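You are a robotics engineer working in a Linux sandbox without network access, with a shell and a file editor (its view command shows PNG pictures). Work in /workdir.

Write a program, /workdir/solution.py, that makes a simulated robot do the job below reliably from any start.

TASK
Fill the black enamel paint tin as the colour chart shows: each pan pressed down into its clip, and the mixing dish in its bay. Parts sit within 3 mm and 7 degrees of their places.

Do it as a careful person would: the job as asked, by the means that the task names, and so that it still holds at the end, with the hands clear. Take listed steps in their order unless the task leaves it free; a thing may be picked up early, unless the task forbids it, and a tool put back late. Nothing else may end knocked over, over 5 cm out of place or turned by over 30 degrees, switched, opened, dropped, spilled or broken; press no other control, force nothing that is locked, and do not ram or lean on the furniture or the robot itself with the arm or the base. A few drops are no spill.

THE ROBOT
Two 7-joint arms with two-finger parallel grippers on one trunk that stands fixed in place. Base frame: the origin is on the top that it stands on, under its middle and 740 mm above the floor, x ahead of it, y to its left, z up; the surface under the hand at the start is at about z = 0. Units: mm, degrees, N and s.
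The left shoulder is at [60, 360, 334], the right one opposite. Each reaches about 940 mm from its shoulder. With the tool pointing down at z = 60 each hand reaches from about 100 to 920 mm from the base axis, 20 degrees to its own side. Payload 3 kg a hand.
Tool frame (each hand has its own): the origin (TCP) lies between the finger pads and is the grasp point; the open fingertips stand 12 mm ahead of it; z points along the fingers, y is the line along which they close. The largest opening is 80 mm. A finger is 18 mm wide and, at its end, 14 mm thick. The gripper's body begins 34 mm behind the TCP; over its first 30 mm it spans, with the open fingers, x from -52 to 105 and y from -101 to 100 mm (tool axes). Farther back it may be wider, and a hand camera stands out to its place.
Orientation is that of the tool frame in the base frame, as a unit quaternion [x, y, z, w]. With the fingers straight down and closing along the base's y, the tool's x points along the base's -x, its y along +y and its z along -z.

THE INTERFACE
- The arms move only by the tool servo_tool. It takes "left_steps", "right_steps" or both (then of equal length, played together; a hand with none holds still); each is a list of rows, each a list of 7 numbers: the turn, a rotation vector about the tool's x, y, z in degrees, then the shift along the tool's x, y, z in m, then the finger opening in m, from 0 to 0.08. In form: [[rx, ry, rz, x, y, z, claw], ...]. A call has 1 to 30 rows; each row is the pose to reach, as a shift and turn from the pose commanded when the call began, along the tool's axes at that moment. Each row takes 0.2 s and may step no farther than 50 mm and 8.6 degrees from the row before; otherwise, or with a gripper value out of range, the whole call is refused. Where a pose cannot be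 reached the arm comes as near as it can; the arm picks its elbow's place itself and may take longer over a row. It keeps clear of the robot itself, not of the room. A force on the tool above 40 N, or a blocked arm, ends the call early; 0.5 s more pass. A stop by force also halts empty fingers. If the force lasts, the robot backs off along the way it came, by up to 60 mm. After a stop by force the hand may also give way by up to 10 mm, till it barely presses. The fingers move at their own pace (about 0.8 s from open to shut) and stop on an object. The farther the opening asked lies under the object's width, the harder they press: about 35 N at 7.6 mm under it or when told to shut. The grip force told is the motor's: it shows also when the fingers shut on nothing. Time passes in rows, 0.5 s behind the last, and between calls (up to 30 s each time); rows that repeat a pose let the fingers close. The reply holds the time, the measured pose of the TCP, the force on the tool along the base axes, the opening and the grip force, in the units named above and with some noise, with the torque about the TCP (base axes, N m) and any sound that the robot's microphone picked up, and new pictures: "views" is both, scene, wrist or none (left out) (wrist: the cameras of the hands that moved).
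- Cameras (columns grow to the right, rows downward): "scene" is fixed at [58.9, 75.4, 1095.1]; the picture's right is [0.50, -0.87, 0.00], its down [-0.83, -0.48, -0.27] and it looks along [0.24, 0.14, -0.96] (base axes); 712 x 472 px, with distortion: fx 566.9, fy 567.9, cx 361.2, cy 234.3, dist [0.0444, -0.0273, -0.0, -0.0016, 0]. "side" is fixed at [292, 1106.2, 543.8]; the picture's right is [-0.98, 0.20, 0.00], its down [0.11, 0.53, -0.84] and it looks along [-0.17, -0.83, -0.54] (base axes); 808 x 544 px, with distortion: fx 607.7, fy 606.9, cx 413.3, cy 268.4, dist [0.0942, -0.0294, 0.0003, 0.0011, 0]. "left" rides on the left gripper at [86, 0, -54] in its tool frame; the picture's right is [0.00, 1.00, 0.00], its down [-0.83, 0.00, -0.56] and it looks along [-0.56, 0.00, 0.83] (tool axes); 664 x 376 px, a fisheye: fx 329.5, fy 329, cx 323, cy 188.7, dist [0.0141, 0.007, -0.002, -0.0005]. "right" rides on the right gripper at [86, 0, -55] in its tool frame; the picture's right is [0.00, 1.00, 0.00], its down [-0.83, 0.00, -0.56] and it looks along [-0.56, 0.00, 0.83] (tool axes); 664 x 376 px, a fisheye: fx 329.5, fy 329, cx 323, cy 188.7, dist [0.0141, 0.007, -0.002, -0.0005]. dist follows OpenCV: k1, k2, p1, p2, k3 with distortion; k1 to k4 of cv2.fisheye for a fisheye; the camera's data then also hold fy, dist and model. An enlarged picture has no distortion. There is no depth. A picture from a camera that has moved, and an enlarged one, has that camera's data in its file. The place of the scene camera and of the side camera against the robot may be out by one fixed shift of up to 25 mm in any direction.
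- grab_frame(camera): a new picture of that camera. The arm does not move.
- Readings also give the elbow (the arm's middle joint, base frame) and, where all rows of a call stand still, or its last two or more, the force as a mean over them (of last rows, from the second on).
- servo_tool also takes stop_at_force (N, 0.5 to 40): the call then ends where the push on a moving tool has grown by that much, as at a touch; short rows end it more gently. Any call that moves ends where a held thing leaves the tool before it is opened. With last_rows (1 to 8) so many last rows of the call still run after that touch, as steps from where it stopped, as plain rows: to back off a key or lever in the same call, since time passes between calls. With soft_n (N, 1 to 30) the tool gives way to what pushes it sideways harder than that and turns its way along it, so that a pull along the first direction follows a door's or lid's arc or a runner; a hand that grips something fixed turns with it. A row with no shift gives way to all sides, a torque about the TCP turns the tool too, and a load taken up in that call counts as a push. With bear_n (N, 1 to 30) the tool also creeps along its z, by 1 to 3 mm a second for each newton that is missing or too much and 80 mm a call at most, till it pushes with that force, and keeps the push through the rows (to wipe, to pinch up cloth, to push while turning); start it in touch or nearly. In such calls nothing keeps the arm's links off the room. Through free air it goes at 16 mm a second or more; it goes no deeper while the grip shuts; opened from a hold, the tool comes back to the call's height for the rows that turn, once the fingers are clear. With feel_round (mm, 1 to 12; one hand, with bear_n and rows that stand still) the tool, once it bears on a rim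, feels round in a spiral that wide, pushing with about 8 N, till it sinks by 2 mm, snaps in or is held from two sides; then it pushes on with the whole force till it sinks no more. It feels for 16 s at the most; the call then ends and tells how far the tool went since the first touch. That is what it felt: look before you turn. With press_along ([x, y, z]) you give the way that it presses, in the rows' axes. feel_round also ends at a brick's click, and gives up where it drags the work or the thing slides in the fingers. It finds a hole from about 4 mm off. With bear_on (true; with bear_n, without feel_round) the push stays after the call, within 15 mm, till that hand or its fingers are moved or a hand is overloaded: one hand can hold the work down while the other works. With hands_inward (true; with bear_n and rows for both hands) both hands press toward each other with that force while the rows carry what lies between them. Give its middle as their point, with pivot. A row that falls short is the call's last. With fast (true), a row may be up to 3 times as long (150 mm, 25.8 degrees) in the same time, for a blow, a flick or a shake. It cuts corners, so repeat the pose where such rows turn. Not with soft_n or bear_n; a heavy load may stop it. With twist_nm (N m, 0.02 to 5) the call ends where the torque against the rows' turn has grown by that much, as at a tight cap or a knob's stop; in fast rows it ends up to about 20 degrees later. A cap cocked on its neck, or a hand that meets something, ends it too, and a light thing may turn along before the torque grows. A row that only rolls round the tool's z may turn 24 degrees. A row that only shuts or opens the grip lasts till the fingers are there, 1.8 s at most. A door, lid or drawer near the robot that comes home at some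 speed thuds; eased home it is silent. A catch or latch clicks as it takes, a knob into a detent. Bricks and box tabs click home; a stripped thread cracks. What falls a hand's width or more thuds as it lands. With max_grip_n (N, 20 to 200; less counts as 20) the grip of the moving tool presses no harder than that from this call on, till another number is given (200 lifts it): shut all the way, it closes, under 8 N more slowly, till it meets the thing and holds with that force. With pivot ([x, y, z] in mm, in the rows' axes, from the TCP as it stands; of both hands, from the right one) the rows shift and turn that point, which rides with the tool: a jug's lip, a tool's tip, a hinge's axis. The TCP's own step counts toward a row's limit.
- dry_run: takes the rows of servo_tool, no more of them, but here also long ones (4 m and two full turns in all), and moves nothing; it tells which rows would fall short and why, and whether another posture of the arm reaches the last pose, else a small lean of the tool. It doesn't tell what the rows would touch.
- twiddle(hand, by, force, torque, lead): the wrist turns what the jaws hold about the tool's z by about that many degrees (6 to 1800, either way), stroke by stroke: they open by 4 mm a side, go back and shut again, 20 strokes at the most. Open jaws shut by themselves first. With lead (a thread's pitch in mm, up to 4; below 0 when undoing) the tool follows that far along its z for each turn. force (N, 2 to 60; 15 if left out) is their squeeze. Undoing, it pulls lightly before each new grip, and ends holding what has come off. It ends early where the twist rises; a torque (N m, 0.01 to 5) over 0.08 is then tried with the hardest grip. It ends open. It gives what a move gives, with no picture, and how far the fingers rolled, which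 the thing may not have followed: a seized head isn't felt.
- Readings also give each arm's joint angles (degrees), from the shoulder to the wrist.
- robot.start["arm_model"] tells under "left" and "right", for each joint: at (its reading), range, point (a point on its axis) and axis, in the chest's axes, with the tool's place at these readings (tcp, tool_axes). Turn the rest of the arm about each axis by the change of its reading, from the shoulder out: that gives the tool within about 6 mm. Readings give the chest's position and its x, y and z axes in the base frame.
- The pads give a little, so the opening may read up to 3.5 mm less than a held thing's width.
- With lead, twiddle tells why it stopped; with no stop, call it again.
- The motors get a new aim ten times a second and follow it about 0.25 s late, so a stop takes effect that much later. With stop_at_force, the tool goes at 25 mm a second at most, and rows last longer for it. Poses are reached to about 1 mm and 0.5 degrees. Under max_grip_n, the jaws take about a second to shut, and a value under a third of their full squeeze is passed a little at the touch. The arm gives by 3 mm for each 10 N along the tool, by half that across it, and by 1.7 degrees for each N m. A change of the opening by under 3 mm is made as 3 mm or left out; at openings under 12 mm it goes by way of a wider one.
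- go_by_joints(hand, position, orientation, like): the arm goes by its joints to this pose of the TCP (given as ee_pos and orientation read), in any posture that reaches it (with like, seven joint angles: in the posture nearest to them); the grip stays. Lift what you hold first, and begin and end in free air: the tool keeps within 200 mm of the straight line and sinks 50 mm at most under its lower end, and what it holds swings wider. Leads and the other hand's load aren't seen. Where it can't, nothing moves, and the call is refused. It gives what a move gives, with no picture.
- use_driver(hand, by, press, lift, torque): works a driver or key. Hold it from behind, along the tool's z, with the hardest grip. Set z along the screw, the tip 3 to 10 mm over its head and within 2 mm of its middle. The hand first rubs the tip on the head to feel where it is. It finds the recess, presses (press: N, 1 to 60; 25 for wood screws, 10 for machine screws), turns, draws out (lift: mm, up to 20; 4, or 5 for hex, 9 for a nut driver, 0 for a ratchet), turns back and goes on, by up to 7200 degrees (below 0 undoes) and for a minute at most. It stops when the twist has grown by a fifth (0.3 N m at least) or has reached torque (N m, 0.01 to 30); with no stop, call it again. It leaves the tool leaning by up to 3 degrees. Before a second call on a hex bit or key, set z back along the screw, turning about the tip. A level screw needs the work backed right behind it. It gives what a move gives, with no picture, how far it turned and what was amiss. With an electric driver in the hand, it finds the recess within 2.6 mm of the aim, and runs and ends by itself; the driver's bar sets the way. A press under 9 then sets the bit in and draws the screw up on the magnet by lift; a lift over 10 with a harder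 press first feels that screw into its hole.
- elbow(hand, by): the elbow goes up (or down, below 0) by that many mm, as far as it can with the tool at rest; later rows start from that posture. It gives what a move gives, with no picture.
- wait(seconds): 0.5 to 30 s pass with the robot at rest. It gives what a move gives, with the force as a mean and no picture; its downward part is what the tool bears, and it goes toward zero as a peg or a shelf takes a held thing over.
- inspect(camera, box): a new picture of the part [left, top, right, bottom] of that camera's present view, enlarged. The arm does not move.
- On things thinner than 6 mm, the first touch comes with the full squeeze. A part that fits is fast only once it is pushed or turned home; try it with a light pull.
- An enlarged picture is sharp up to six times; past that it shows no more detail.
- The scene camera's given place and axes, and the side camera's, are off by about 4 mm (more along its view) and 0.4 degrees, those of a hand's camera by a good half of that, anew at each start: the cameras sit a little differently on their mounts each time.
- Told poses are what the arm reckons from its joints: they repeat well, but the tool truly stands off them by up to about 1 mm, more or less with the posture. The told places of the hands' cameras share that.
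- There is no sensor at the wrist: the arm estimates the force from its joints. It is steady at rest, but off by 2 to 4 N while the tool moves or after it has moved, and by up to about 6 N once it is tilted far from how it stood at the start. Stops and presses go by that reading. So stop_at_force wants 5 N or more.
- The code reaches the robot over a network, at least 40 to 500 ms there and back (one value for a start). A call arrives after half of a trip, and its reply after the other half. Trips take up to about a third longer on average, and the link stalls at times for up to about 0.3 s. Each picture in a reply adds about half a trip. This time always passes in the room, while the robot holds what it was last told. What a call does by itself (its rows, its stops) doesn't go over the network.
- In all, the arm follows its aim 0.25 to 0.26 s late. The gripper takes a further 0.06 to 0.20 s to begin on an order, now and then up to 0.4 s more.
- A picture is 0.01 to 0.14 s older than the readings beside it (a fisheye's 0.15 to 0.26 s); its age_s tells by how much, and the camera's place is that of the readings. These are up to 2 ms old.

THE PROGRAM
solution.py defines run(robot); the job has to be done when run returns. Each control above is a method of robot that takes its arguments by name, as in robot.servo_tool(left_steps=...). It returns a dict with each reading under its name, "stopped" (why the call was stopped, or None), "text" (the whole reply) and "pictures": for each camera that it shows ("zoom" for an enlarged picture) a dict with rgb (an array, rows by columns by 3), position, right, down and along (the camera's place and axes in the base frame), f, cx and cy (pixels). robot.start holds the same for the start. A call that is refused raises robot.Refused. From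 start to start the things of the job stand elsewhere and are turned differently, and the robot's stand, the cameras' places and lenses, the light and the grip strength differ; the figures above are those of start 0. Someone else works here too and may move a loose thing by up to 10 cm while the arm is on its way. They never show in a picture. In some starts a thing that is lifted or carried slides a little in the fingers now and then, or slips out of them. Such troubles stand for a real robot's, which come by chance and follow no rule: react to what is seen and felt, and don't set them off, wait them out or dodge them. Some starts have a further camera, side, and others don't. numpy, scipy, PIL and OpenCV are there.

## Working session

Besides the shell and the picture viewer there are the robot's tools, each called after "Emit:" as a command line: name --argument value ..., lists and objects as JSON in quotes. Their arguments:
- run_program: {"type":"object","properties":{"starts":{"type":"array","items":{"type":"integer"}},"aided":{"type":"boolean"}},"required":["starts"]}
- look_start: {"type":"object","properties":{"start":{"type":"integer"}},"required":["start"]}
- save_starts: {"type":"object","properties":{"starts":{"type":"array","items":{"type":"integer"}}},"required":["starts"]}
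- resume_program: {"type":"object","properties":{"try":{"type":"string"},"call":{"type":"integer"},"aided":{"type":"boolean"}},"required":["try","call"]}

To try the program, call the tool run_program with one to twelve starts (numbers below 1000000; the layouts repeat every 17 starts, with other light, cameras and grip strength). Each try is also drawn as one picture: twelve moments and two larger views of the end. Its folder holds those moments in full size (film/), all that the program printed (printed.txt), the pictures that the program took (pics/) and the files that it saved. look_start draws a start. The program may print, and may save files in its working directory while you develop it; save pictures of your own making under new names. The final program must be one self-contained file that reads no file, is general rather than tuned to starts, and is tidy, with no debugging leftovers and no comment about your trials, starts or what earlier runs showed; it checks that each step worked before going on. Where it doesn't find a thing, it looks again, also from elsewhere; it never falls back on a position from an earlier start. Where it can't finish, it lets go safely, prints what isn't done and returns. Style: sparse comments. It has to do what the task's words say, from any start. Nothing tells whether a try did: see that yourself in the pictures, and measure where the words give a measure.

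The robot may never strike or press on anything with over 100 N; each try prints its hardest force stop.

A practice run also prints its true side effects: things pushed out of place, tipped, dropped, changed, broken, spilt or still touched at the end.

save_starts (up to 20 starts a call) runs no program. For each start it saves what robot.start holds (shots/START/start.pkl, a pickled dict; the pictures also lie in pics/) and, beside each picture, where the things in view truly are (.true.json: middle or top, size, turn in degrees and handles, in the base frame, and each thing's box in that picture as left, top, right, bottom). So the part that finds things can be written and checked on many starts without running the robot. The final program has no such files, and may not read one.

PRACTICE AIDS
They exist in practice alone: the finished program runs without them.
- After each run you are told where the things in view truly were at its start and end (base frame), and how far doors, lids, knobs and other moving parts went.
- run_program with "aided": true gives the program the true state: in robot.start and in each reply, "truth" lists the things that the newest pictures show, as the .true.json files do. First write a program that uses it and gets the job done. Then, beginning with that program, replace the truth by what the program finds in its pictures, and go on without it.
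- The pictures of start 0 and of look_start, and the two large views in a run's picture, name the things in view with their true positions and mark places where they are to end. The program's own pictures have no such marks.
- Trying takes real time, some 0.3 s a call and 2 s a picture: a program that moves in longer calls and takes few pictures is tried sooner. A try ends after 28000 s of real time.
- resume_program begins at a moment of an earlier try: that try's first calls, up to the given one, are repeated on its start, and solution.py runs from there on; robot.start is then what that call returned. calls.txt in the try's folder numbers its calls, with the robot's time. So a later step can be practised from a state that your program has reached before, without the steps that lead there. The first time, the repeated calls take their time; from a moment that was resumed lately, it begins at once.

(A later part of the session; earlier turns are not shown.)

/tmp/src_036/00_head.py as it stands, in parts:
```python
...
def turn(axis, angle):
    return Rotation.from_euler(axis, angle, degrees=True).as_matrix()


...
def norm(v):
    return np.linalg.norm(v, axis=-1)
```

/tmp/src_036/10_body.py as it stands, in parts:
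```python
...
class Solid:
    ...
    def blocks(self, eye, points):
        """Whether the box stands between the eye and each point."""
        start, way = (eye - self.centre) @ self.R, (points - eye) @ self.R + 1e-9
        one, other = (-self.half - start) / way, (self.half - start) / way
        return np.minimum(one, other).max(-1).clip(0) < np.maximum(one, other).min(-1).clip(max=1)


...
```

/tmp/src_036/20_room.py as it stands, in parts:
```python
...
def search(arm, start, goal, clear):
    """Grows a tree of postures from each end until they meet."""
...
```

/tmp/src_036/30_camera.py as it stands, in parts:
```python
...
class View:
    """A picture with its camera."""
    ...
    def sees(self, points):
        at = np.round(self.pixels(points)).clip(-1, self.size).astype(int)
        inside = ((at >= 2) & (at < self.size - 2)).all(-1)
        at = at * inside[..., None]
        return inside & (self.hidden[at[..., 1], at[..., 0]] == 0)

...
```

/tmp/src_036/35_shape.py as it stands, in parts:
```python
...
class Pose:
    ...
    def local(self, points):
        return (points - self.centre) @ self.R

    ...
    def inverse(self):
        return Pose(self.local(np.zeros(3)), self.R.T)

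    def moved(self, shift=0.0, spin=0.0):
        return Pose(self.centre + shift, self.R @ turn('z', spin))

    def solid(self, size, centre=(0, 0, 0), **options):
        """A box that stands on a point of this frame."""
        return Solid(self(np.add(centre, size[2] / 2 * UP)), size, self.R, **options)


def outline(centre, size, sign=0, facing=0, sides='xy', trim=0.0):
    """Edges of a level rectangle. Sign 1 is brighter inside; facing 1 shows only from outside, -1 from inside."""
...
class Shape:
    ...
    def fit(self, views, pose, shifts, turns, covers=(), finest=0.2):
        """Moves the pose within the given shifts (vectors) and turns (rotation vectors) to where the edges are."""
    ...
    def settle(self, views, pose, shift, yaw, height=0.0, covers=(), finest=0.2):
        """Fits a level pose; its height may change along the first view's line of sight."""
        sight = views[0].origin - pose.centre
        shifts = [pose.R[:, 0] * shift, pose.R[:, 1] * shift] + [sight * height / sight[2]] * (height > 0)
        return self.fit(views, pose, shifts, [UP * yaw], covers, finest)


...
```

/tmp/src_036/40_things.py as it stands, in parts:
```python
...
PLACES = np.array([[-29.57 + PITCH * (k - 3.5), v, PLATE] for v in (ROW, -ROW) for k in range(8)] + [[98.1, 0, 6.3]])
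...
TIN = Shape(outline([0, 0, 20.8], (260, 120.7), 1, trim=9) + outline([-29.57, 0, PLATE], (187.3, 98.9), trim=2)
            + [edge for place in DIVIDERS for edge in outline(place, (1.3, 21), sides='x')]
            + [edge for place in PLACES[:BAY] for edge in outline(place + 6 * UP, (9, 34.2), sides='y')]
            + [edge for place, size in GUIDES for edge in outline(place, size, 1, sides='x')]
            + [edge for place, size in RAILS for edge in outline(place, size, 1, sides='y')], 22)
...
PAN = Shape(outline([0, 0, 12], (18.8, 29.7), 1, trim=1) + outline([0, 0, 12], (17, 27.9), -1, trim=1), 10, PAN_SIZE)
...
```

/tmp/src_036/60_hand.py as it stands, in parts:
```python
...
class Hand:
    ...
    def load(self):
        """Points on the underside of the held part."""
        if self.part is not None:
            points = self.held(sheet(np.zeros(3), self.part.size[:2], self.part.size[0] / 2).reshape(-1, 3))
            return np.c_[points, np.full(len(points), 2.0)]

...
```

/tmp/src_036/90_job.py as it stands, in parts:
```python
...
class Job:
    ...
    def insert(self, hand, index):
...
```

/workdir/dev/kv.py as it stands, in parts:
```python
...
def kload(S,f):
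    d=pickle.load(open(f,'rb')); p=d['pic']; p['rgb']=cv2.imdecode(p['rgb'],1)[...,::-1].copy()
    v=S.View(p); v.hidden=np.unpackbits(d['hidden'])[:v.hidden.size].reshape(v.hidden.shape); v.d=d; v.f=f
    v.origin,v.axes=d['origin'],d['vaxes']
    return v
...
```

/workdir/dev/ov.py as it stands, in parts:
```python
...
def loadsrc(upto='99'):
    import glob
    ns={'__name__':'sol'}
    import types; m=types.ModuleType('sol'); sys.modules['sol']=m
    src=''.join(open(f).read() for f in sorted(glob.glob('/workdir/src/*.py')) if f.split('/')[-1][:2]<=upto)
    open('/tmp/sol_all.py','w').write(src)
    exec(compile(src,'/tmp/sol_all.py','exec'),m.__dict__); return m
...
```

View /workdir/v/t.png

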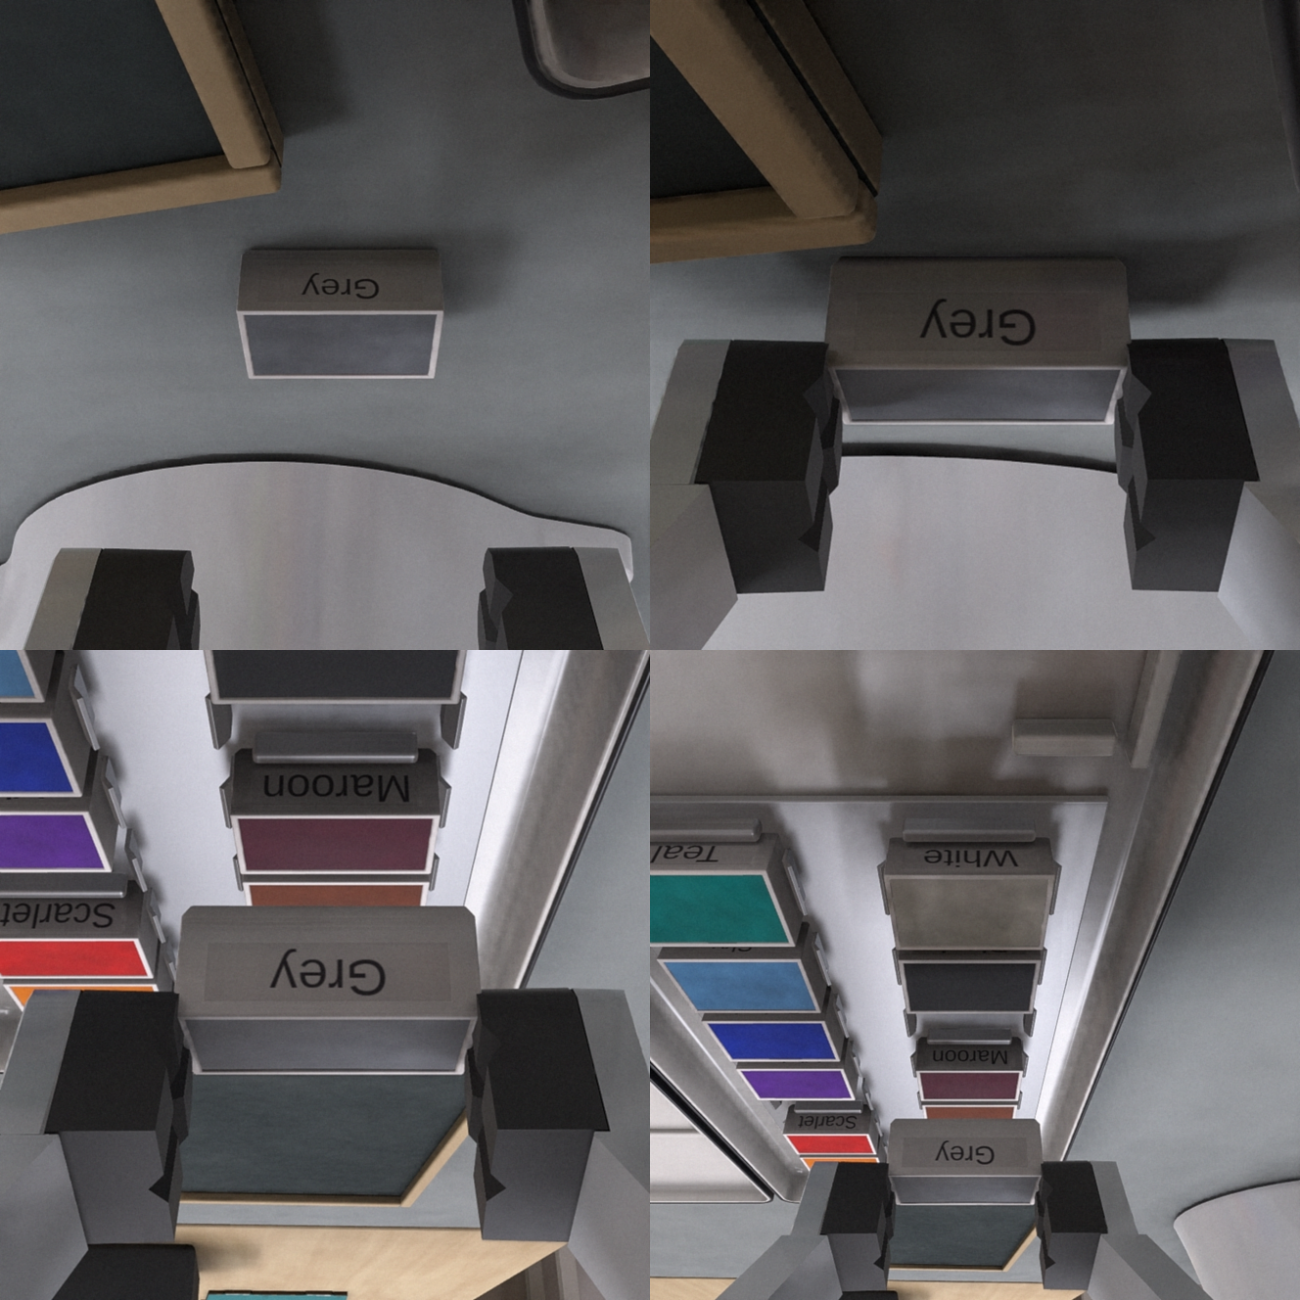

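```bash
cd /workdir && cat > dev/ins5.py <<'E'
import glob,re,numpy as np,sys,collections
np.set_printoptions(suppress=True,linewidth=200)
vec=lambda t: np.array(t.split('[')[1].split(']')[0].split(),float)
R=collections.defaultdict(list)
for f in [f for p in sys.argv[1:] for f in sorted(glob.glob(f'/workdir/runs/{p}_*/log.txt'))]:
    cur=None
    for l in open(f):
        if l.startswith('== '):
            cur=None
            if l.startswith('== direct') and int(l.split()[2])<16 and re.search(r'spin=(0|180),',l):
                cur=dict(f=f.split('/')[-2],i=int(l.split()[2]),seat=[],press=[],tr=0); R[int(re.search(r'lean=(-?\d+)',l)[1])].append(cur)
        elif cur and l.startswith('seat'): cur['seat'].append((int(l.split()[1]),vec(l)[2]))
        elif cur and l.startswith('press'): cur['press'].append(vec(l)[2])
        elif cur and l.startswith('TROUBLE'): cur['tr']=1
for lean,cs in sorted(R.items()):
    cs=[c for c in cs if c['seat']]
    if not cs: continue
    first=np.array([c['seat'][0][1] for c in cs]); fin=np.array([min(c['press']) for c in cs if c['press']])
    print(lean,len(cs),'first',np.histogram(first,[-9,.8,2,3,3.5,4,4.6,5.5,99])[0],'nudged',sum(sum(s[0]==8 for s in c['seat'])>1 for c in cs),'trouble',sum(c['tr'] for c in cs),'felt',np.percentile(fin,[0,5,50,95,100]).round(2))
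print([(l,c['f'],c['i'],[float(s[1]) for s in c['seat']],[float(p) for p in c['press']]) for l,cs in R.items() for c in cs if c['press'] and min(c['press'])>0.8])
E
python3 dev/ins5.py 028 029 030 032
```

```text
-20 40 first [23  7  6  0  2  2  0  0] nudged 1 trouble 0 felt [-0.54 -0.44  0.06  0.76  0.85]
-10 13 first [10  0  0  3  0  0  0  0] nudged 0 trouble 0 felt [-0.18 -0.18  0.12  0.56  0.62]
0 152 first [106  14  19  10   1   1   1   0] nudged 1 trouble 1 felt [-0.6  -0.3   0.1   0.64  1.  ]
10 199 first [158  10  18  11   2   0   0   0] nudged 0 trouble 0 felt [-0.48 -0.28  0.02  0.42  0.52]
20 24 first [20  0  4  0  0  0  0  0] nudged 0 trouble 0 felt [-0.24 -0.22  0.06  0.36  0.46]
30 45 first [38  2  4  0  0  0  0  1] nudged 0 trouble 1 felt [-0.57 -0.47 -0.07  0.23  0.33]
40 58 first [45  3  8  1  1  0  0  0] nudged 0 trouble 2 felt [-0.53 -0.36 -0.08  0.38  5.77]
45 37 first [29  1  5  1  0  0  0  1] nudged 0 trouble 1 felt [-0.69 -0.36  0.01  0.14  0.21]
50 6 first [6 0 0 0 0 0 0 0] nudged 0 trouble 0 felt [-0.34 -0.34 -0.09  0.03  0.06]
[(-20, '028_start114', 2, [3.86, 0.46], [1.25, 0.85]), (40, '030_start148', 3, [2.67, -0.03], [6.27, 4.37]), (40, '032_start164', 8, [0.07], [5.77]), (0, '028_start114', 15, [0.5, 0.5], [1.0, 1.0])]
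```

```bash
cd /workdir && cat > dev/t_seat.py <<'E'
import sys; sys.path.insert(0,'/workdir/dev')
from exs import *
from multiprocessing import Pool
cv2.setNumThreads(1)
S=loadsrc('70'); S.log=lambda *a:None
RIM=S.Shape(S.outline([0,0,0],(18.8,29.7),1,trim=1)+S.outline([0,0,0],(17,27.9),-1,trim=1),10)
def fit6(vs,seat):
    top=seat.moved(12*S.UP); pose=top
    for shift,tilt,finest in ((4,25,1.7),(1.5,8,0.1)):
        pose,met=RIM.fit(vs,pose,shift*np.eye(3),np.r_[pose.R.T[:2],[S.UP/4]]*tilt,finest=finest)
    off=top.inverse()@pose
    return np.r_[off.centre,S.Rotation.from_matrix(off.R).as_rotvec(degrees=True),len(met),met.mean()]
def items(run):
    out=[]; filled=[]; cur=None; k=None; lean=0
    for l in open(f'/workdir/runs/{run}/log.txt'):
        if l.startswith('picture') and 'zoom' in l: k=int(l.split()[1])
        elif l.startswith('== direct'): cur=int(l.split()[2]); lean=int(re.search(r'lean=(-?\d+)',l)[1])
        elif l.startswith('press') and cur not in filled and vec(l.split('[')[1].split(']')[0])[2]<1.3: filled.append(cur)
        elif l.startswith('tin '):
            tin=S.Pose(vec(l.split('[')[1].split(']')[0]),S.turn('z',float(l.split(']')[1].split()[0])))
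            out+=[(run,k,tin,[i],lean) for i in filled if i<16 and cur<16 and abs(i-cur)==1 and i//8==cur//8]
        elif l.startswith('check [') : out.append((run,k,tin,list(range(16)),99))
    return out
def job(it):
    run,k,tin,idx,lean=it; v=kload(S,f'/workdir/runs/{run}/k{k:03d}.pkl'); r=[]
    if lean==99: tin=S.TIN.settle([v],tin,4,1.5)[0]
    for i in idx:
        seat=S.Pose(tin(S.PLACES[i]),tin.R)
        if lean!=99:
            held=S.Pose(v.d['place'],v.d['axes'])@S.Pose(*v.d['held'])
            if held.solid(S.PAN_SIZE+3).blocks(v.origin,seat(S.PAN.middle)).any(): continue
        if v.sees(seat(S.PAN.middle)).all(): r.append((run,k,i,lean,fit6([v],seat)))
    return r
if __name__=='__main__':
    runs=[r.split('/')[-2] for r in sorted(glob.glob('/workdir/runs/032_*/log.txt'))]
    with Pool(2) as P: R=sum(P.map(job,[i for r in runs for i in items(r)],1),[])
    for name,sel in (('near',[r for r in R if r[3]!=99]),('far',[r for r in R if r[3]==99])):
        A=np.array([r[4] for r in sel]); print(name,len(A)); print(np.percentile(A,[0,5,50,95,100],axis=0).round(2))
        for r in sel:
            if np.hypot(*r[4][3:5])>6 or r[4][7]<.45: print('  ',*r[:4],r[4].round(2))
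    for n in (676,714):
        f=f'/workdir/runs/036_start294/pics/{n}_zoom.json'; j=json.load(open(f)); j['rgb']=cv2.imread(f[:-4]+'png')[...,::-1].copy(); v=S.View(j)
        tin=S.TIN.settle([v],S.Pose(np.array([307,158,0.]),S.turn('z',-85)),6,2,4)[0]
        for i in (12,13): print(n,i,fit6([v],S.Pose(tin(S.PLACES[i]),tin.R)).round(2))
E
time python3 dev/t_seat.py
```

```text
near 96
[[ -2.66  -1.48  -1.65  -8.77 -27.5   -2.52  20.     0.44]
 [ -1.46  -0.33  -1.34  -3.8  -11.26  -0.92  20.     0.51]
 [ -0.05  -0.03  -0.38  -0.     0.38  -0.    20.     0.78]
 [  3.29   0.32   1.19   2.57  17.12   1.26  20.     0.84]
 [  4.86   0.75   2.85  16.27  28.88   3.08  20.     0.86]]
   032_start137 68 2 -20 [ 2.89  0.32 -0.33 -3.69 15.84  3.08 20.    0.52]
   032_start137 78 13 40 [-0.36 -0.04  1.16  2.69  6.1  -0.33 20.    0.62]
   032_start137 82 14 45 [ 0.    0.05 -0.23  1.06 16.85  0.01 20.    0.78]
   032_start137 108 9 40 [ 0.    0.   -0.22  0.13 11.26 -0.14 20.    0.73]
   032_start137 114 13 0 [ 3.26 -0.17 -0.78  0.68 20.01 -0.44 20.    0.46]
   032_start140 88 5 45 [-0.01 -0.05 -0.3  -0.64  8.97  0.01 20.    0.69]
   032_start140 107 5 0 [ 4.36 -0.31  1.29 11.06 28.88 -1.47 20.    0.55]
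   032_start142 87 9 40 [-0.51 -0.01 -0.95  3.37 -8.81 -0.   20.    0.82]
   032_start146 97 1 30 [-0.3  -0.07  1.06  0.49 16.54 -0.04 20.    0.67]
   032_start149 83 4 -20 [ 4.03 -0.69  2.49  1.01 12.5  -0.61 20.    0.52]
   032_start149 87 12 -20 [ 1.11 -0.31 -0.72  0.83 20.39  0.02 20.    0.58]
   032_start149 110 9 30 [ -0.97  -0.04  -0.37  -0.01 -10.64  -0.14  20.     0.84]
   032_start151 96 12 40 [ -0.28   0.16  -0.27  -0.94 -13.46   0.05  20.     0.76]
   032_start152 84 3 30 [-0.54 -0.08  0.45 -0.63 -7.5   0.1  20.    0.78]
   032_start155 68 2 40 [ 0.05 -0.   -1.33 -0.57 14.4  -0.25 20.    0.68]
   032_start155 84 13 40 [ 0.05 -0.   -0.25 -1.33 11.16  0.09 20.    0.77]
   032_start156 64 6 40 [ -0.68   0.08   0.78  -4.5  -13.15  -0.12  20.     0.74]
   032_start156 94 10 0 [ 3.37  0.12  0.57 -8.77 17.93  2.01 20.    0.53]
   032_start156 101 14 40 [ -0.66   0.14   0.86  -4.14 -15.02   0.17  20.     0.81]
   032_start156 108 14 -20 [ -1.74  -0.05  -0.78   0.4  -13.12   0.23  20.     0.59]
   032_start164 52 3 10 [  0.65  -0.03  -1.07  -1.9  -27.5   -0.57  20.     0.56]
   032_start164 133 1 0 [-1.1   0.08 -1.22  1.91  5.82 -0.91 20.    0.58]
   032_start165 52 6 0 [ 4.8  -0.38  2.44 16.27 26.13 -2.52 20.    0.44]
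   032_start165 68 2 40 [-0.74 -0.04 -0.46 -2.47  6.09  0.3  20.    0.68]
   032_start165 95 1 -20 [ 4.86 -0.6   2.85  0.63  9.56 -0.09 20.    0.52]
   032_start167 99 12 20 [ 0.3  -0.02 -1.06  1.35  9.7   0.01 20.    0.7 ]
   032_start167 112 1 45 [-0.63  0.06  1.26 -5.33  3.18 -0.9  20.    0.76]
far 192
[[ -0.8   -0.74  -3.56 -12.46 -19.65  -1.18  20.     0.52]
 [ -0.66  -0.26  -2.41  -4.04  -6.66  -0.39  20.     0.67]
 [  0.     0.01  -0.59   0.     0.     0.    20.     0.8 ]
 [  0.67   0.23   2.94   2.77   6.85   0.44  20.     0.85]
 [  0.9    0.68   6.63   8.35  43.05   0.99  20.     0.88]]
   032_start137 119 4 99 [-0.22 -0.74  3.87 -4.61 -4.    0.23 20.    0.73]
   032_start137 119 12 99 [-0.25  0.13  3.28  6.32 -2.32 -0.75 20.    0.73]
   032_start137 119 15 99 [ 0.8   0.03 -3.05 -0.64 -6.5   0.03 20.    0.52]
   032_start142 110 6 99 [ 0.15 -0.27  1.68 -2.89 -7.47 -0.1  20.    0.75]
   032_start142 110 13 99 [ 0.48  0.13  0.    0.    6.    0.   20.    0.8 ]
   032_start142 110 15 99 [-0.11  0.23  2.25  5.38 -9.09  0.64 20.    0.66]
   032_start146 114 11 99 [-0.12  0.67  5.11  4.85 12.5  -0.31 20.    0.8 ]
   032_start146 114 14 99 [-0.05 -0.   -3.   -4.71 -7.4  -0.22 20.    0.81]
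   032_start149 115 12 99 [ 0.07  0.12  2.9   1.54 12.5   0.2  20.    0.84]
   032_start149 115 13 99 [ 0.35  0.23  3.88  4.86 -6.87 -0.1  20.    0.81]
   032_start149 115 15 99 [  0.9    0.3   -1.48  -0.18 -19.65   0.24  20.     0.73]
   032_start151 109 5 99 [-0.3  -0.21  1.55 -4.1   7.14 -0.11 20.    0.82]
   032_start151 109 15 99 [-0.06  0.22  3.    4.28 -6.49  0.48 20.    0.67]
   032_start152 110 0 99 [-0.01  0.12 -0.07 -0.   12.5   0.   20.    0.72]
   032_start152 110 4 99 [ 0.62  0.08 -0.73  1.6   5.9  -0.1  20.    0.8 ]
   032_start152 110 8 99 [-0.19  0.11 -0.76 -0.26  7.66  0.01 20.    0.74]
   032_start152 110 10 99 [ 0.05  0.   -2.   -3.99 11.6   0.41 20.    0.76]
   032_start155 120 6 99 [  0.18  -0.     3.18   0.04 -13.4    0.4   20.     0.77]
   032_start155 120 12 99 [  0.62  -0.06  -2.63 -12.46   3.43   0.32  20.     0.84]
   032_start155 120 15 99 [  0.9    0.11  -1.91  -1.47 -10.1    0.21  20.     0.7 ]
   032_start156 119 5 99 [-0.35 -0.43  6.63 -8.83 10.01 -0.22 20.    0.79]
   032_start156 119 8 99 [  0.09  -0.07  -1.27 -11.31  43.05   0.21  20.     0.79]
   032_start156 119 12 99 [ 0.01  0.05  0.78  0.02 10.   -0.22 20.    0.8 ]
   032_start156 119 13 99 [-0.61  0.13  1.62  0.96  6.6  -0.05 20.    0.74]
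   032_start156 119 15 99 [ -0.75   0.09   1.78   1.95 -17.76   0.28  20.     0.64]
   032_start164 145 12 99 [ 0.12 -0.04 -2.46 -4.78  4.35  0.4  20.    0.7 ]
   032_start165 115 14 99 [ 0.52  0.17  3.08  5.89 -7.01  0.04 20.    0.76]
   032_start167 117 6 99 [-0.27  0.18 -2.2   8.35 -0.59  0.99 20.    0.78]
   032_start167 117 10 99 [ 0.07  0.11 -3.   -1.51 12.5   0.01 20.    0.77]
   032_start167 117 13 99 [-0.55  0.17 -1.03 -0.9  -7.4  -0.02 20.    0.81]
676 12 [-3.2   0.41 -0.96 -0.26 -0.    0.   20.    0.82]
676 13 [ -4.56   4.32  -3.02   1.75 -14.37   1.73  20.     0.35]
714 12 [-0.39  0.16 -0.13 -0.88  0.24 -0.09 20.    0.8 ]
714 13 [-0.17 -0.49 -4.66 -6.42  7.24 -0.76 20.    0.71]
real	0m23.276s
user	0m43.623s
sys	0m1.071s
```

```bash
cd /workdir && cat > dev/t_seat2.py <<'E'
import sys; sys.path.insert(0,'/workdir/dev')
from t_seat import *
def exs2(run):
    out=[]; filled=[]; cur=None; ks=[]
    for l in open(f'/workdir/runs/{run}/log.txt'):
        if l.startswith('picture') and 'zoom' in l: ks.append(int(l.split()[1]))
        elif l.startswith('== direct') or l.startswith('== press'): cur=int(l.split()[2])
        elif l.startswith('press') and cur not in filled and vec(l.split('[')[1].split(']')[0])[2]<1.3: filled.append(cur)
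        elif l.startswith('tin ') or l.startswith('TIN '): tin=S.Pose(vec(l.split('[')[1].split(']')[0]),S.turn('z',float(l.split(']')[1].split()[0])))
        elif l.startswith('examine') and filled and np.linalg.norm((vec(l.split('[')[1].split(']')[0])-tin.centre)[:2])<70: out.append((run,ks[-int(l.split()[1]):],tin,filled[:]))
    return out[-2:]
def job2(it):
    run,ks,tin,idx=it; vs=[kload(S,f'/workdir/runs/{run}/k{k:03d}.pkl') for k in ks]; r=[]
    tin=S.TIN.settle(vs,tin,4,1.5)[0]
    for i in idx:
        if i is None or i==16: continue
        seat=S.Pose(tin(S.PLACES[i]),tin.R); see=[v for v in vs if v.sees(seat(S.PAN.middle)).all()]
        if len(see)>1: r.append((run,ks,i,''.join(v.d['hand'][0] for v in see),fit6(see,seat)))
    return r
if __name__=='__main__':
    runs=[r.split('/')[-2] for r in sorted(glob.glob('/workdir/runs/02[78]_*/log.txt')+glob.glob('/workdir/runs/03[0125]_*/log.txt'))]
    with Pool(2) as P: R=sum(P.map(job2,[i for r in runs for i in exs2(r)],1),[])
    A=np.array([r[4] for r in R]); print(len(A)); print(np.percentile(A,[0,5,50,95,100],axis=0).round(2))
    for r in R:
        if np.hypot(*r[4][3:5])>3 or r[4][7]<.45 or abs(r[4][2])>1.5: print('  ',*r[:4],r[4].round(2))
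E
time python3 dev/t_seat2.py
```

```text
176
[[ -6.71  -5.76  -6.95 -33.35 -34.7   -8.23  38.     0.14]
 [ -1.93  -1.75  -5.43  -3.17  -4.81  -0.84  60.     0.39]
 [ -0.23  -0.13  -1.36   0.     0.    -0.    60.     0.62]
 [  2.01   0.75   1.07   1.89   4.81   0.57  60.     0.75]
 [  4.18   1.34   4.25   9.51  23.26   3.81  60.     0.79]]
   027_start11 [573, 575, 577] 2 rrr [-3.41 -1.43 -6.8   0.67  0.81 -0.09 60.    0.62]
   027_start11 [573, 575, 577] 11 rrr [-2.23 -2.19 -5.95  1.62  3.14 -0.47 60.    0.58]
   027_start11 [573, 575, 577] 13 rrr [-2.34 -2.2  -5.41  1.28  2.24 -0.14 60.    0.59]
   027_start11 [573, 575, 577] 6 rrr [-1.76 -1.42 -6.06  0.96 -1.86 -0.28 60.    0.59]
   027_start11 [589, 591, 593] 2 rrr [-1.69 -1.71 -5.32  0.85  2.7  -0.39 60.    0.6 ]
   027_start11 [589, 591, 593] 11 rrr [-0.86 -2.12 -6.22 -0.97  0.69  0.13 60.    0.59]
   027_start11 [589, 591, 593] 13 rrr [-1.14 -2.18 -5.9  -0.96  0.16  0.11 60.    0.6 ]
   027_start11 [589, 591, 593] 6 rrr [-0.35 -1.35 -5.05  0.9  -0.51 -0.06 60.    0.59]
   027_start15 [165, 167, 169] 15 rrr [ 0.08  0.15  1.94 -4.37 -0.69 -0.36 60.    0.48]
   027_start16 [712, 714, 716] 6 rrr [ 0.31 -0.2  -0.13 -0.24 -6.34 -0.57 60.    0.39]
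   027_start16 [712, 714, 716] 14 rrr [-1.35  0.06  1.35 -1.47  4.11 -0.58 60.    0.44]
   027_start16 [720, 722, 724] 6 rrr [-0.54 -1.2  -1.18 -0.06  1.32  0.16 60.    0.42]
   027_start16 [720, 722, 724] 8 rr [-0.58 -1.48 -2.06  0.39  7.75 -0.74 38.    0.51]
   027_start16 [720, 722, 724] 9 rr [-3.44 -1.33 -1.55 -0.98  2.13 -0.02 40.    0.52]
   027_start2 [178, 180, 182] 2 lll [-0.48 -1.54 -2.92 -0.01  5.76  0.22 60.    0.34]
   027_start2 [178, 180, 182] 4 lll [ 4.05 -0.19 -0.25  1.3  -7.02 -0.38 60.    0.38]
   027_start2 [178, 180, 182] 7 lll [ 0.22 -1.84 -2.85 -1.35  6.21  0.12 60.    0.5 ]
   027_start2 [224, 226, 228] 2 rrr [-0.55 -0.29  0.42  0.94 -5.1  -0.45 60.    0.47]
   027_start2 [224, 226, 228] 4 rrr [ 3.95  0.06 -0.12 -0.02 -0.9  -0.23 60.    0.41]
   027_start3 [616, 618, 620] 6 lll [ 1.04  0.57  1.7   0.96 -0.13 -0.09 60.    0.49]
   027_start3 [616, 618, 620] 14 lll [  4.18  -2.56  -3.71 -28.92 -30.52  -8.23  60.     0.24]
   027_start3 [622, 624, 626] 1 lll [ 1.86  1.34  1.83  1.58 -1.62 -0.02 60.    0.53]
   027_start3 [622, 624, 626] 6 lll [ 1.01  0.88  1.58  1.44  0.63 -0.67 60.    0.47]
   027_start3 [622, 624, 626] 14 lll [  0.46  -2.39  -2.05 -33.35 -11.96  -1.87  60.     0.21]
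   027_start5 [203, 205, 207] 11 rrr [ 0.11 -0.13 -1.55 -1.22 -0.9  -0.07 60.    0.65]
   027_start5 [203, 205, 207] 14 rrr [ -5.16  -0.38  -4.5    9.51 -34.7   -8.19  60.     0.15]
   027_start5 [209, 211, 213] 5 rrr [-0.74 -0.12 -1.57  0.37 -1.44 -0.18 60.    0.66]
   027_start5 [209, 211, 213] 11 rrr [-0.82 -0.16 -1.9   1.6  -0.64 -0.22 60.    0.61]
   027_start5 [209, 211, 213] 12 rrr [-0.31 -0.14 -1.83  1.76  0.55  0.06 60.    0.54]
   027_start5 [209, 211, 213] 14 rrr [ -6.71  -5.76   4.25 -25.85  12.35   3.81  60.     0.14]
   027_start6 [120, 122, 124] 1 rrl [-1.79 -0.36 -1.82  0.77  0.64 -0.15 60.    0.76]
   027_start6 [120, 122, 124] 3 rrl [-1.24 -0.29 -1.69  0.38  0.26  0.06 60.    0.75]
   027_start6 [120, 122, 124] 9 rrl [-1.52 -0.49 -1.8   0.25  1.25  0.1  60.    0.74]
   027_start6 [120, 122, 124] 12 rrl [-0.37 -0.15 -1.55  0.    0.   -0.96 60.    0.45]
   027_start6 [120, 122, 124] 4 rrl [-1.44 -0.14 -1.92  0.7   0.64  0.05 60.    0.73]
   027_start7 [137, 139, 141] 7 rrr [-0.13 -0.33 -0.35 -0.48  2.89 -0.8  60.    0.29]
   027_start7 [143, 145, 147] 7 rrr [-1.06 -0.75 -1.74 -5.27  4.91  1.21 60.    0.28]
   027_start8 [237, 239, 241] 2 rrr [ -2.62   0.07  -4.72 -12.04  -0.     1.4   60.     0.39]
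   027_start8 [237, 239, 241] 12 rrr [-0.5   0.12 -0.95  4.25  4.77 -1.14 60.    0.53]
   027_start8 [237, 239, 241] 14 rrr [-0.55  0.18 -0.59  3.66 -1.32  0.57 60.    0.52]
   027_start8 [260, 262, 264] 2 rrr [-2.12  0.18 -0.13  1.34 -4.74  0.28 60.    0.38]
   027_start8 [260, 262, 264] 14 rrr [-0.92  0.18 -0.5  -0.94  5.26 -0.36 60.    0.45]
   030_start148 [147, 149, 151] 7 rrr [ 0.49 -0.56 -2.5   0.   -0.64  0.   60.    0.62]
   030_start148 [147, 149, 151] 4 rrr [-0.57 -0.62 -2.57 -0.26 -0.26 -0.   60.    0.64]
   030_start148 [147, 149, 151] 15 rrr [-0.21 -0.85 -2.56 -0.5  -5.    0.14 60.    0.45]
   030_start148 [147, 149, 151] 2 rrr [-0.31 -0.52 -3.37  1.21 -0.4  -0.05 60.    0.68]
   030_start148 [147, 149, 151] 5 rrr [ 0.19 -0.57 -2.55  0.    0.    0.   60.    0.65]
   030_start148 [147, 149, 151] 6 rrr [ 0.06 -0.58 -2.55  0.    0.06  0.   60.    0.62]
   030_start148 [147, 149, 151] 8 rrr [-1.86 -0.96 -3.63  0.7   0.38 -0.1  60.    0.65]
   030_start148 [147, 149, 151] 13 rrr [ 0.14 -0.82 -2.58 -0.71 -0.01 -0.04 60.    0.62]
   030_start148 [147, 149, 151] 1 rrr [-1.43 -0.53 -3.32  0.9  -0.64 -0.   60.    0.67]
   030_start148 [147, 149, 151] 10 rrr [-1.18 -0.9  -3.32  0.26 -0.7  -0.   60.    0.64]
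   030_start148 [147, 149, 151] 11 rrr [-0.82 -0.85 -2.96 -1.84 -0.07  1.08 60.    0.65]
   030_start148 [147, 149, 151] 14 rrr [-0.35 -0.87 -3.08 -1.35  5.65 -0.72 60.    0.64]
   030_start148 [147, 149, 151] 0 rrr [-1.21 -0.55 -3.45  0.64  0.    0.   60.    0.65]
   030_start148 [147, 149, 151] 12 rrr [-0.64 -0.86 -2.71 -1.34  0.35  0.07 60.    0.66]
   030_start148 [147, 149, 151] 9 rrr [-1.02 -0.83 -3.22 -0.25  1.86 -0.05 60.    0.66]
   030_start148 [155, 157, 159] 7 rrr [ 1.93  0.81 -3.6  -1.6  -1.6  -0.56 60.    0.65]
   030_start148 [155, 157, 159] 4 rrr [ 0.55  0.86 -3.28 -1.59 -0.1  -0.36 60.    0.66]
   030_start148 [155, 157, 159] 15 rrr [ 1.38  0.47 -3.74 -0.02 -1.86 -0.29 60.    0.48]
   030_start148 [155, 157, 159] 2 rrr [ 0.93  0.7  -3.38 -0.96  0.8  -0.32 60.    0.67]
   030_start148 [155, 157, 159] 5 rrr [ 1.47  0.87 -3.42 -1.6  -0.64 -0.34 60.    0.68]
   030_start148 [155, 157, 159] 6 rrr [ 1.4   0.65 -3.54 -0.9   0.38 -0.16 60.    0.64]
   030_start148 [155, 157, 159] 8 rrr [-0.48  0.63 -3.23 -0.9   0.7   0.31 60.    0.64]
   030_start148 [155, 157, 159] 13 rrr [ 1.24  0.72 -3.27 -0.7  -0.38 -0.34 60.    0.64]
   030_start148 [155, 157, 159] 1 rrr [-0.04  0.81 -3.28 -0.9   0.26 -0.06 60.    0.68]
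   030_start148 [155, 157, 159] 10 rrr [ 0.02  0.6  -3.2  -1.09 -0.89  0.16 60.    0.65]
   030_start148 [155, 157, 159] 11 rrr [ 0.37  0.63 -3.32 -1.28 -0.38  0.18 60.    0.67]
   030_start148 [155, 157, 159] 14 rrr [ 0.93  0.47 -3.24  0.96 -1.34  0.04 60.    0.67]
   030_start148 [155, 157, 159] 0 rrr [ 0.1   0.87 -3.45 -0.39 -0.25  0.08 60.    0.63]
   030_start148 [155, 157, 159] 12 rrr [ 0.4   0.46 -3.15  0.64 -0.26  0.4  60.    0.67]
   030_start148 [155, 157, 159] 9 rrr [ 0.25  0.7  -3.37 -1.22  0.13  0.2  60.    0.67]
   031_start133 [61, 63, 65] 4 rrl [-0.37 -0.04 -1.48  1.86 -3.36  0.1  60.    0.65]
   031_start136 [105, 107, 109] 9 llr [ 0.69 -0.84 -5.05 -0.61 -7.48  0.53 60.    0.51]
   031_start136 [105, 107, 109] 12 llr [ 1.41 -0.57 -4.67 -4.63  1.96 -0.98 60.    0.52]
   031_start136 [105, 107, 109] 15 llr [ 3.31 -0.25 -6.28 -3.84  0.01 -1.18 60.    0.46]
   031_start136 [105, 107, 109] 13 llr [-0.09  0.11  0.29  5.9  -1.68  1.8  60.    0.42]
   031_start136 [105, 107, 109] 7 llr [ 3.24 -0.46 -6.95 -1.24 -1.2   0.06 60.    0.57]
   031_start138 [119, 121, 123] 8 rrl [-0.68  0.14 -0.65  0.65  4.09  0.19 60.    0.63]
   031_start138 [119, 121, 123] 11 rrl [ 0.5   0.17 -0.67  0.86 -3.93  0.05 60.    0.63]
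   031_start138 [137, 139, 141] 7 lll [-0.17  0.26 -1.7   0.64 -0.   -0.   60.    0.74]
   031_start139 [93, 95, 97] 6 rrr [-0.01 -0.38  0.05 -0.07  3.71  0.09 60.    0.59]
   031_start141 [112, 114, 116] 6 lll [ 2.25  0.63 -5.48  0.    0.7  -0.06 60.    0.69]
   031_start141 [112, 114, 116] 9 lll [ 0.49  0.36 -5.38  0.64 -0.36  0.03 60.    0.75]
   031_start141 [112, 114, 116] 11 lll [ 1.13  0.29 -5.33  0.51 -0.86 -0.03 60.    0.73]
   031_start141 [112, 114, 116] 7 lll [ 2.96  0.73 -5.55 -1.49 -1.01 -0.19 60.    0.72]
   031_start141 [112, 114, 116] 8 lll [ 0.16  0.37 -5.3   0.64  0.1  -0.03 60.    0.73]
   031_start148 [83, 85, 87] 4 rrr [-1.01 -0.69 -4.    1.62 -1.67 -0.17 60.    0.63]
   031_start148 [83, 85, 87] 5 rrr [-1.67 -0.69 -3.75  0.96  0.    0.27 60.    0.67]
   031_start148 [83, 85, 87] 7 rrr [-0.55 -0.81 -3.62  0.96  0.62 -0.42 60.    0.62]
   031_start148 [105, 107, 109] 4 llr [ 1.1  -0.98 -2.82 -7.27 23.26 -1.9  60.    0.39]
   031_start148 [105, 107, 109] 5 llr [ 0.18 -1.75  3.44  0.62 -2.65 -0.75 60.    0.57]
   031_start148 [105, 107, 109] 8 llr [ 0.04 -0.05  0.73  0.26  3.39  0.25 60.    0.46]
   035_start0 [234, 236, 238] 0 llr [-2.29 -0.25 -2.13  0.51  1.34  0.6  60.    0.55]
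   035_start0 [234, 236, 238] 13 llr [-0.63 -0.39 -2.23  1.22  1.6   0.46 60.    0.56]
   035_start1 [153, 155, 157] 1 rrr [-0.71 -0.72 -2.56  1.12  3.02  0.26 60.    0.63]
   035_start1 [177, 179, 181] 1 rrr [-1.57 -0.43 -3.12  2.11  2.94  0.08 60.    0.62]
   035_start1 [177, 179, 181] 8 rr [-1.74 -1.01 -2.78 -0.   -0.26  0.   40.    0.64]
   035_start13 [136, 138, 140] 13 rrr [ 0.37  0.18 -1.92  0.   -0.64  0.   60.    0.54]
   035_start13 [136, 138, 140] 7 rrr [-0.12 -0.35 -0.33 -1.32  6.91 -0.49 60.    0.53]
   035_start13 [144, 146, 148] 13 rrr [-0.25 -0.3  -1.35 -0.25 -3.04  0.39 60.    0.54]
   035_start13 [144, 146, 148] 7 rrr [-0.18 -0.37 -2.05 -2.94 -0.26 -0.09 60.    0.58]
   035_start2 [171, 173, 175] 10 lll [ 2.72 -1.75 -3.32 -0.64  1.35  0.17 60.    0.51]
   035_start2 [171, 173, 175] 11 lll [ 2.52 -1.75 -3.11 -0.64  0.01 -0.02 60.    0.54]
   035_start2 [179, 181, 183] 10 lll [ 0.02 -1.5  -2.67  1.42  1.86  0.02 60.    0.49]
   035_start2 [179, 181, 183] 11 lll [-0.48 -1.44 -3.08  1.6  -0.   -0.16 60.    0.54]
   035_start6 [189, 191, 193] 10 rrr [-0.58 -0.23 -2.12  0.96 -0.71  0.08 60.    0.7 ]
   035_start6 [189, 191, 193] 6 rrr [ 0.57 -0.19 -1.86 -0.33  3.4  -0.36 60.    0.63]
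   035_start6 [197, 199, 201] 10 rrl [-0.98  0.57 -1.85 -0.15  0.28 -0.01 60.    0.7 ]
   035_start6 [197, 199, 201] 6 rrl [-0.01  0.05  0.5   0.32 -3.63 -0.03 60.    0.58]
   035_start9 [194, 196, 198] 9 lll [-0.07 -0.23  0.5  -2.48 -4.46  0.07 60.    0.48]
   035_start9 [202, 204, 206] 12 lll [-0.23 -0.08  0.39 -0.34 -5.9  -0.29 60.    0.59]
   035_start9 [202, 204, 206] 9 lll [-0.23 -0.05  0.   -0.63 -4.04  0.19 60.    0.6 ]
real	0m40.601s
user	1m14.818s
sys	0m4.569s
```

```bash
cd /workdir && cat > dev/t_seat3.py <<'E'
import sys; sys.path.insert(0,'/workdir/dev')
import t_seat
from t_seat import *
def side(k):
    return S.Shape([S.outline([0,0,12],(18.8,29.7),1,trim=3)[k],S.outline([0,0,12],(17,27.9),-1,trim=3)[k]],10)
SIDES=[side(k) for k in range(4)]
def fit6(vs,seat):
    pose,met=S.PAN.settle(vs,seat,2,3,1,finest=.1)
    r=[sh.fit(vs,pose,[pose.R@sh.across[0]*0.4],[],finest=.2) for sh in SIDES]
    return np.r_[seat.local(pose.centre),met.mean(),[m.mean() for _,m in r],min(m.mean() for _,m in r)]
t_seat.fit6=fit6
if __name__=='__main__':
    runs=[r.split('/')[-2] for r in sorted(glob.glob('/workdir/runs/032_*/log.txt'))]
    with Pool(2) as P: R=sum(P.map(job,[i for r in runs for i in items(r)],1),[])
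    for name,sel in (('near',[r for r in R if r[3]!=99]),('far',[r for r in R if r[3]==99])):
        A=np.array([r[4] for r in sel]); print(name,len(A)); print(np.percentile(A,[0,5,50,95,100],axis=0).round(2))
        for r in sel:
            if r[4][8]<.4: print('  ',*r[:4],r[4].round(2))
    for n in (676,714):
        f=f'/workdir/runs/036_start294/pics/{n}_zoom.json'; j=json.load(open(f)); j['rgb']=cv2.imread(f[:-4]+'png')[...,::-1].copy(); v=S.View(j)
        tin=S.TIN.settle([v],S.Pose(np.array([307,158,0.]),S.turn('z',-85)),6,2,4)[0]
        for i in (12,13): print(n,i,fit6([v],S.Pose(tin(S.PLACES[i]),tin.R)).round(2))
E
time python3 dev/t_seat3.py
```

```text
near 96
[[-2.34 -0.61 -1.46  0.39  0.35  0.37  0.42  0.36  0.35]
 [-1.59 -0.23 -1.12  0.53  0.37  0.64  0.53  0.52  0.37]
 [-0.23 -0.03 -0.32  0.78  0.78  0.79  0.8   0.8   0.75]
 [ 1.02  0.32  0.51  0.84  0.86  0.85  0.85  0.85  0.83]
 [ 1.47  0.73  0.95  0.85  0.88  0.87  0.87  0.86  0.85]]
   032_start137 68 2 -20 [-0.04  0.25 -1.08  0.53  0.37  0.67  0.54  0.53  0.37]
   032_start137 70 2 -20 [-0.27  0.27 -1.14  0.54  0.36  0.7   0.55  0.56  0.36]
   032_start137 114 13 0 [-0.53 -0.09 -0.45  0.56  0.37  0.7   0.65  0.56  0.37]
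   032_start140 88 5 45 [ 0.23 -0.05  0.83  0.66  0.4   0.84  0.83  0.82  0.4 ]
   032_start146 52 6 10 [-0.77  0.03 -0.35  0.57  0.36  0.64  0.71  0.67  0.36]
   032_start149 87 12 -20 [-1.55 -0.26 -0.65  0.55  0.39  0.72  0.53  0.56  0.39]
   032_start155 56 5 0 [-0.08 -0.23 -0.7   0.53  0.36  0.67  0.55  0.59  0.36]
   032_start156 108 14 -20 [ 0.99 -0.01 -0.86  0.59  0.77  0.37  0.67  0.63  0.37]
   032_start164 124 15 -10 [ 0.8  -0.25  0.82  0.39  0.5   0.38  0.47  0.49  0.38]
   032_start164 133 1 0 [-0.76  0.19 -1.36  0.6   0.37  0.78  0.58  0.65  0.37]
   032_start165 52 6 0 [-0.4   0.18 -0.45  0.54  0.35  0.68  0.63  0.55  0.35]
   032_start165 64 15 -20 [-1.77 -0.2  -0.15  0.45  0.51  0.61  0.42  0.36  0.36]
   032_start165 95 1 -20 [-1.69  0.3  -1.01  0.53  0.38  0.68  0.53  0.5   0.38]
far 192
[[-0.69 -0.37 -0.55  0.51  0.37  0.42  0.41  0.57  0.37]
 [-0.58 -0.26 -0.15  0.66  0.68  0.63  0.68  0.68  0.61]
 [ 0.07  0.03  0.    0.8   0.8   0.81  0.81  0.81  0.77]
 [ 0.71  0.26  0.16  0.85  0.87  0.87  0.86  0.87  0.84]
 [ 1.01  0.5   1.4   0.88  0.89  0.89  0.88  0.88  0.87]]
   032_start152 110 0 99 [1.01 0.05 1.4  0.64 0.37 0.8  0.77 0.75 0.37]
676 12 [-0.9   0.68 -0.29  0.39  0.02  0.3   0.79  0.85  0.02]
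676 13 [-1.23  1.16  1.14  0.31  0.48  0.31  0.45  0.02  0.02]
714 12 [-0.38  0.16  0.02  0.81  0.75  0.85  0.83  0.86  0.75]
714 13 [-0.54 -0.1  -0.39  0.67  0.78  0.75  0.69  0.82  0.69]
real	0m12.402s
user	0m23.982s
sys	0m0.431s
```

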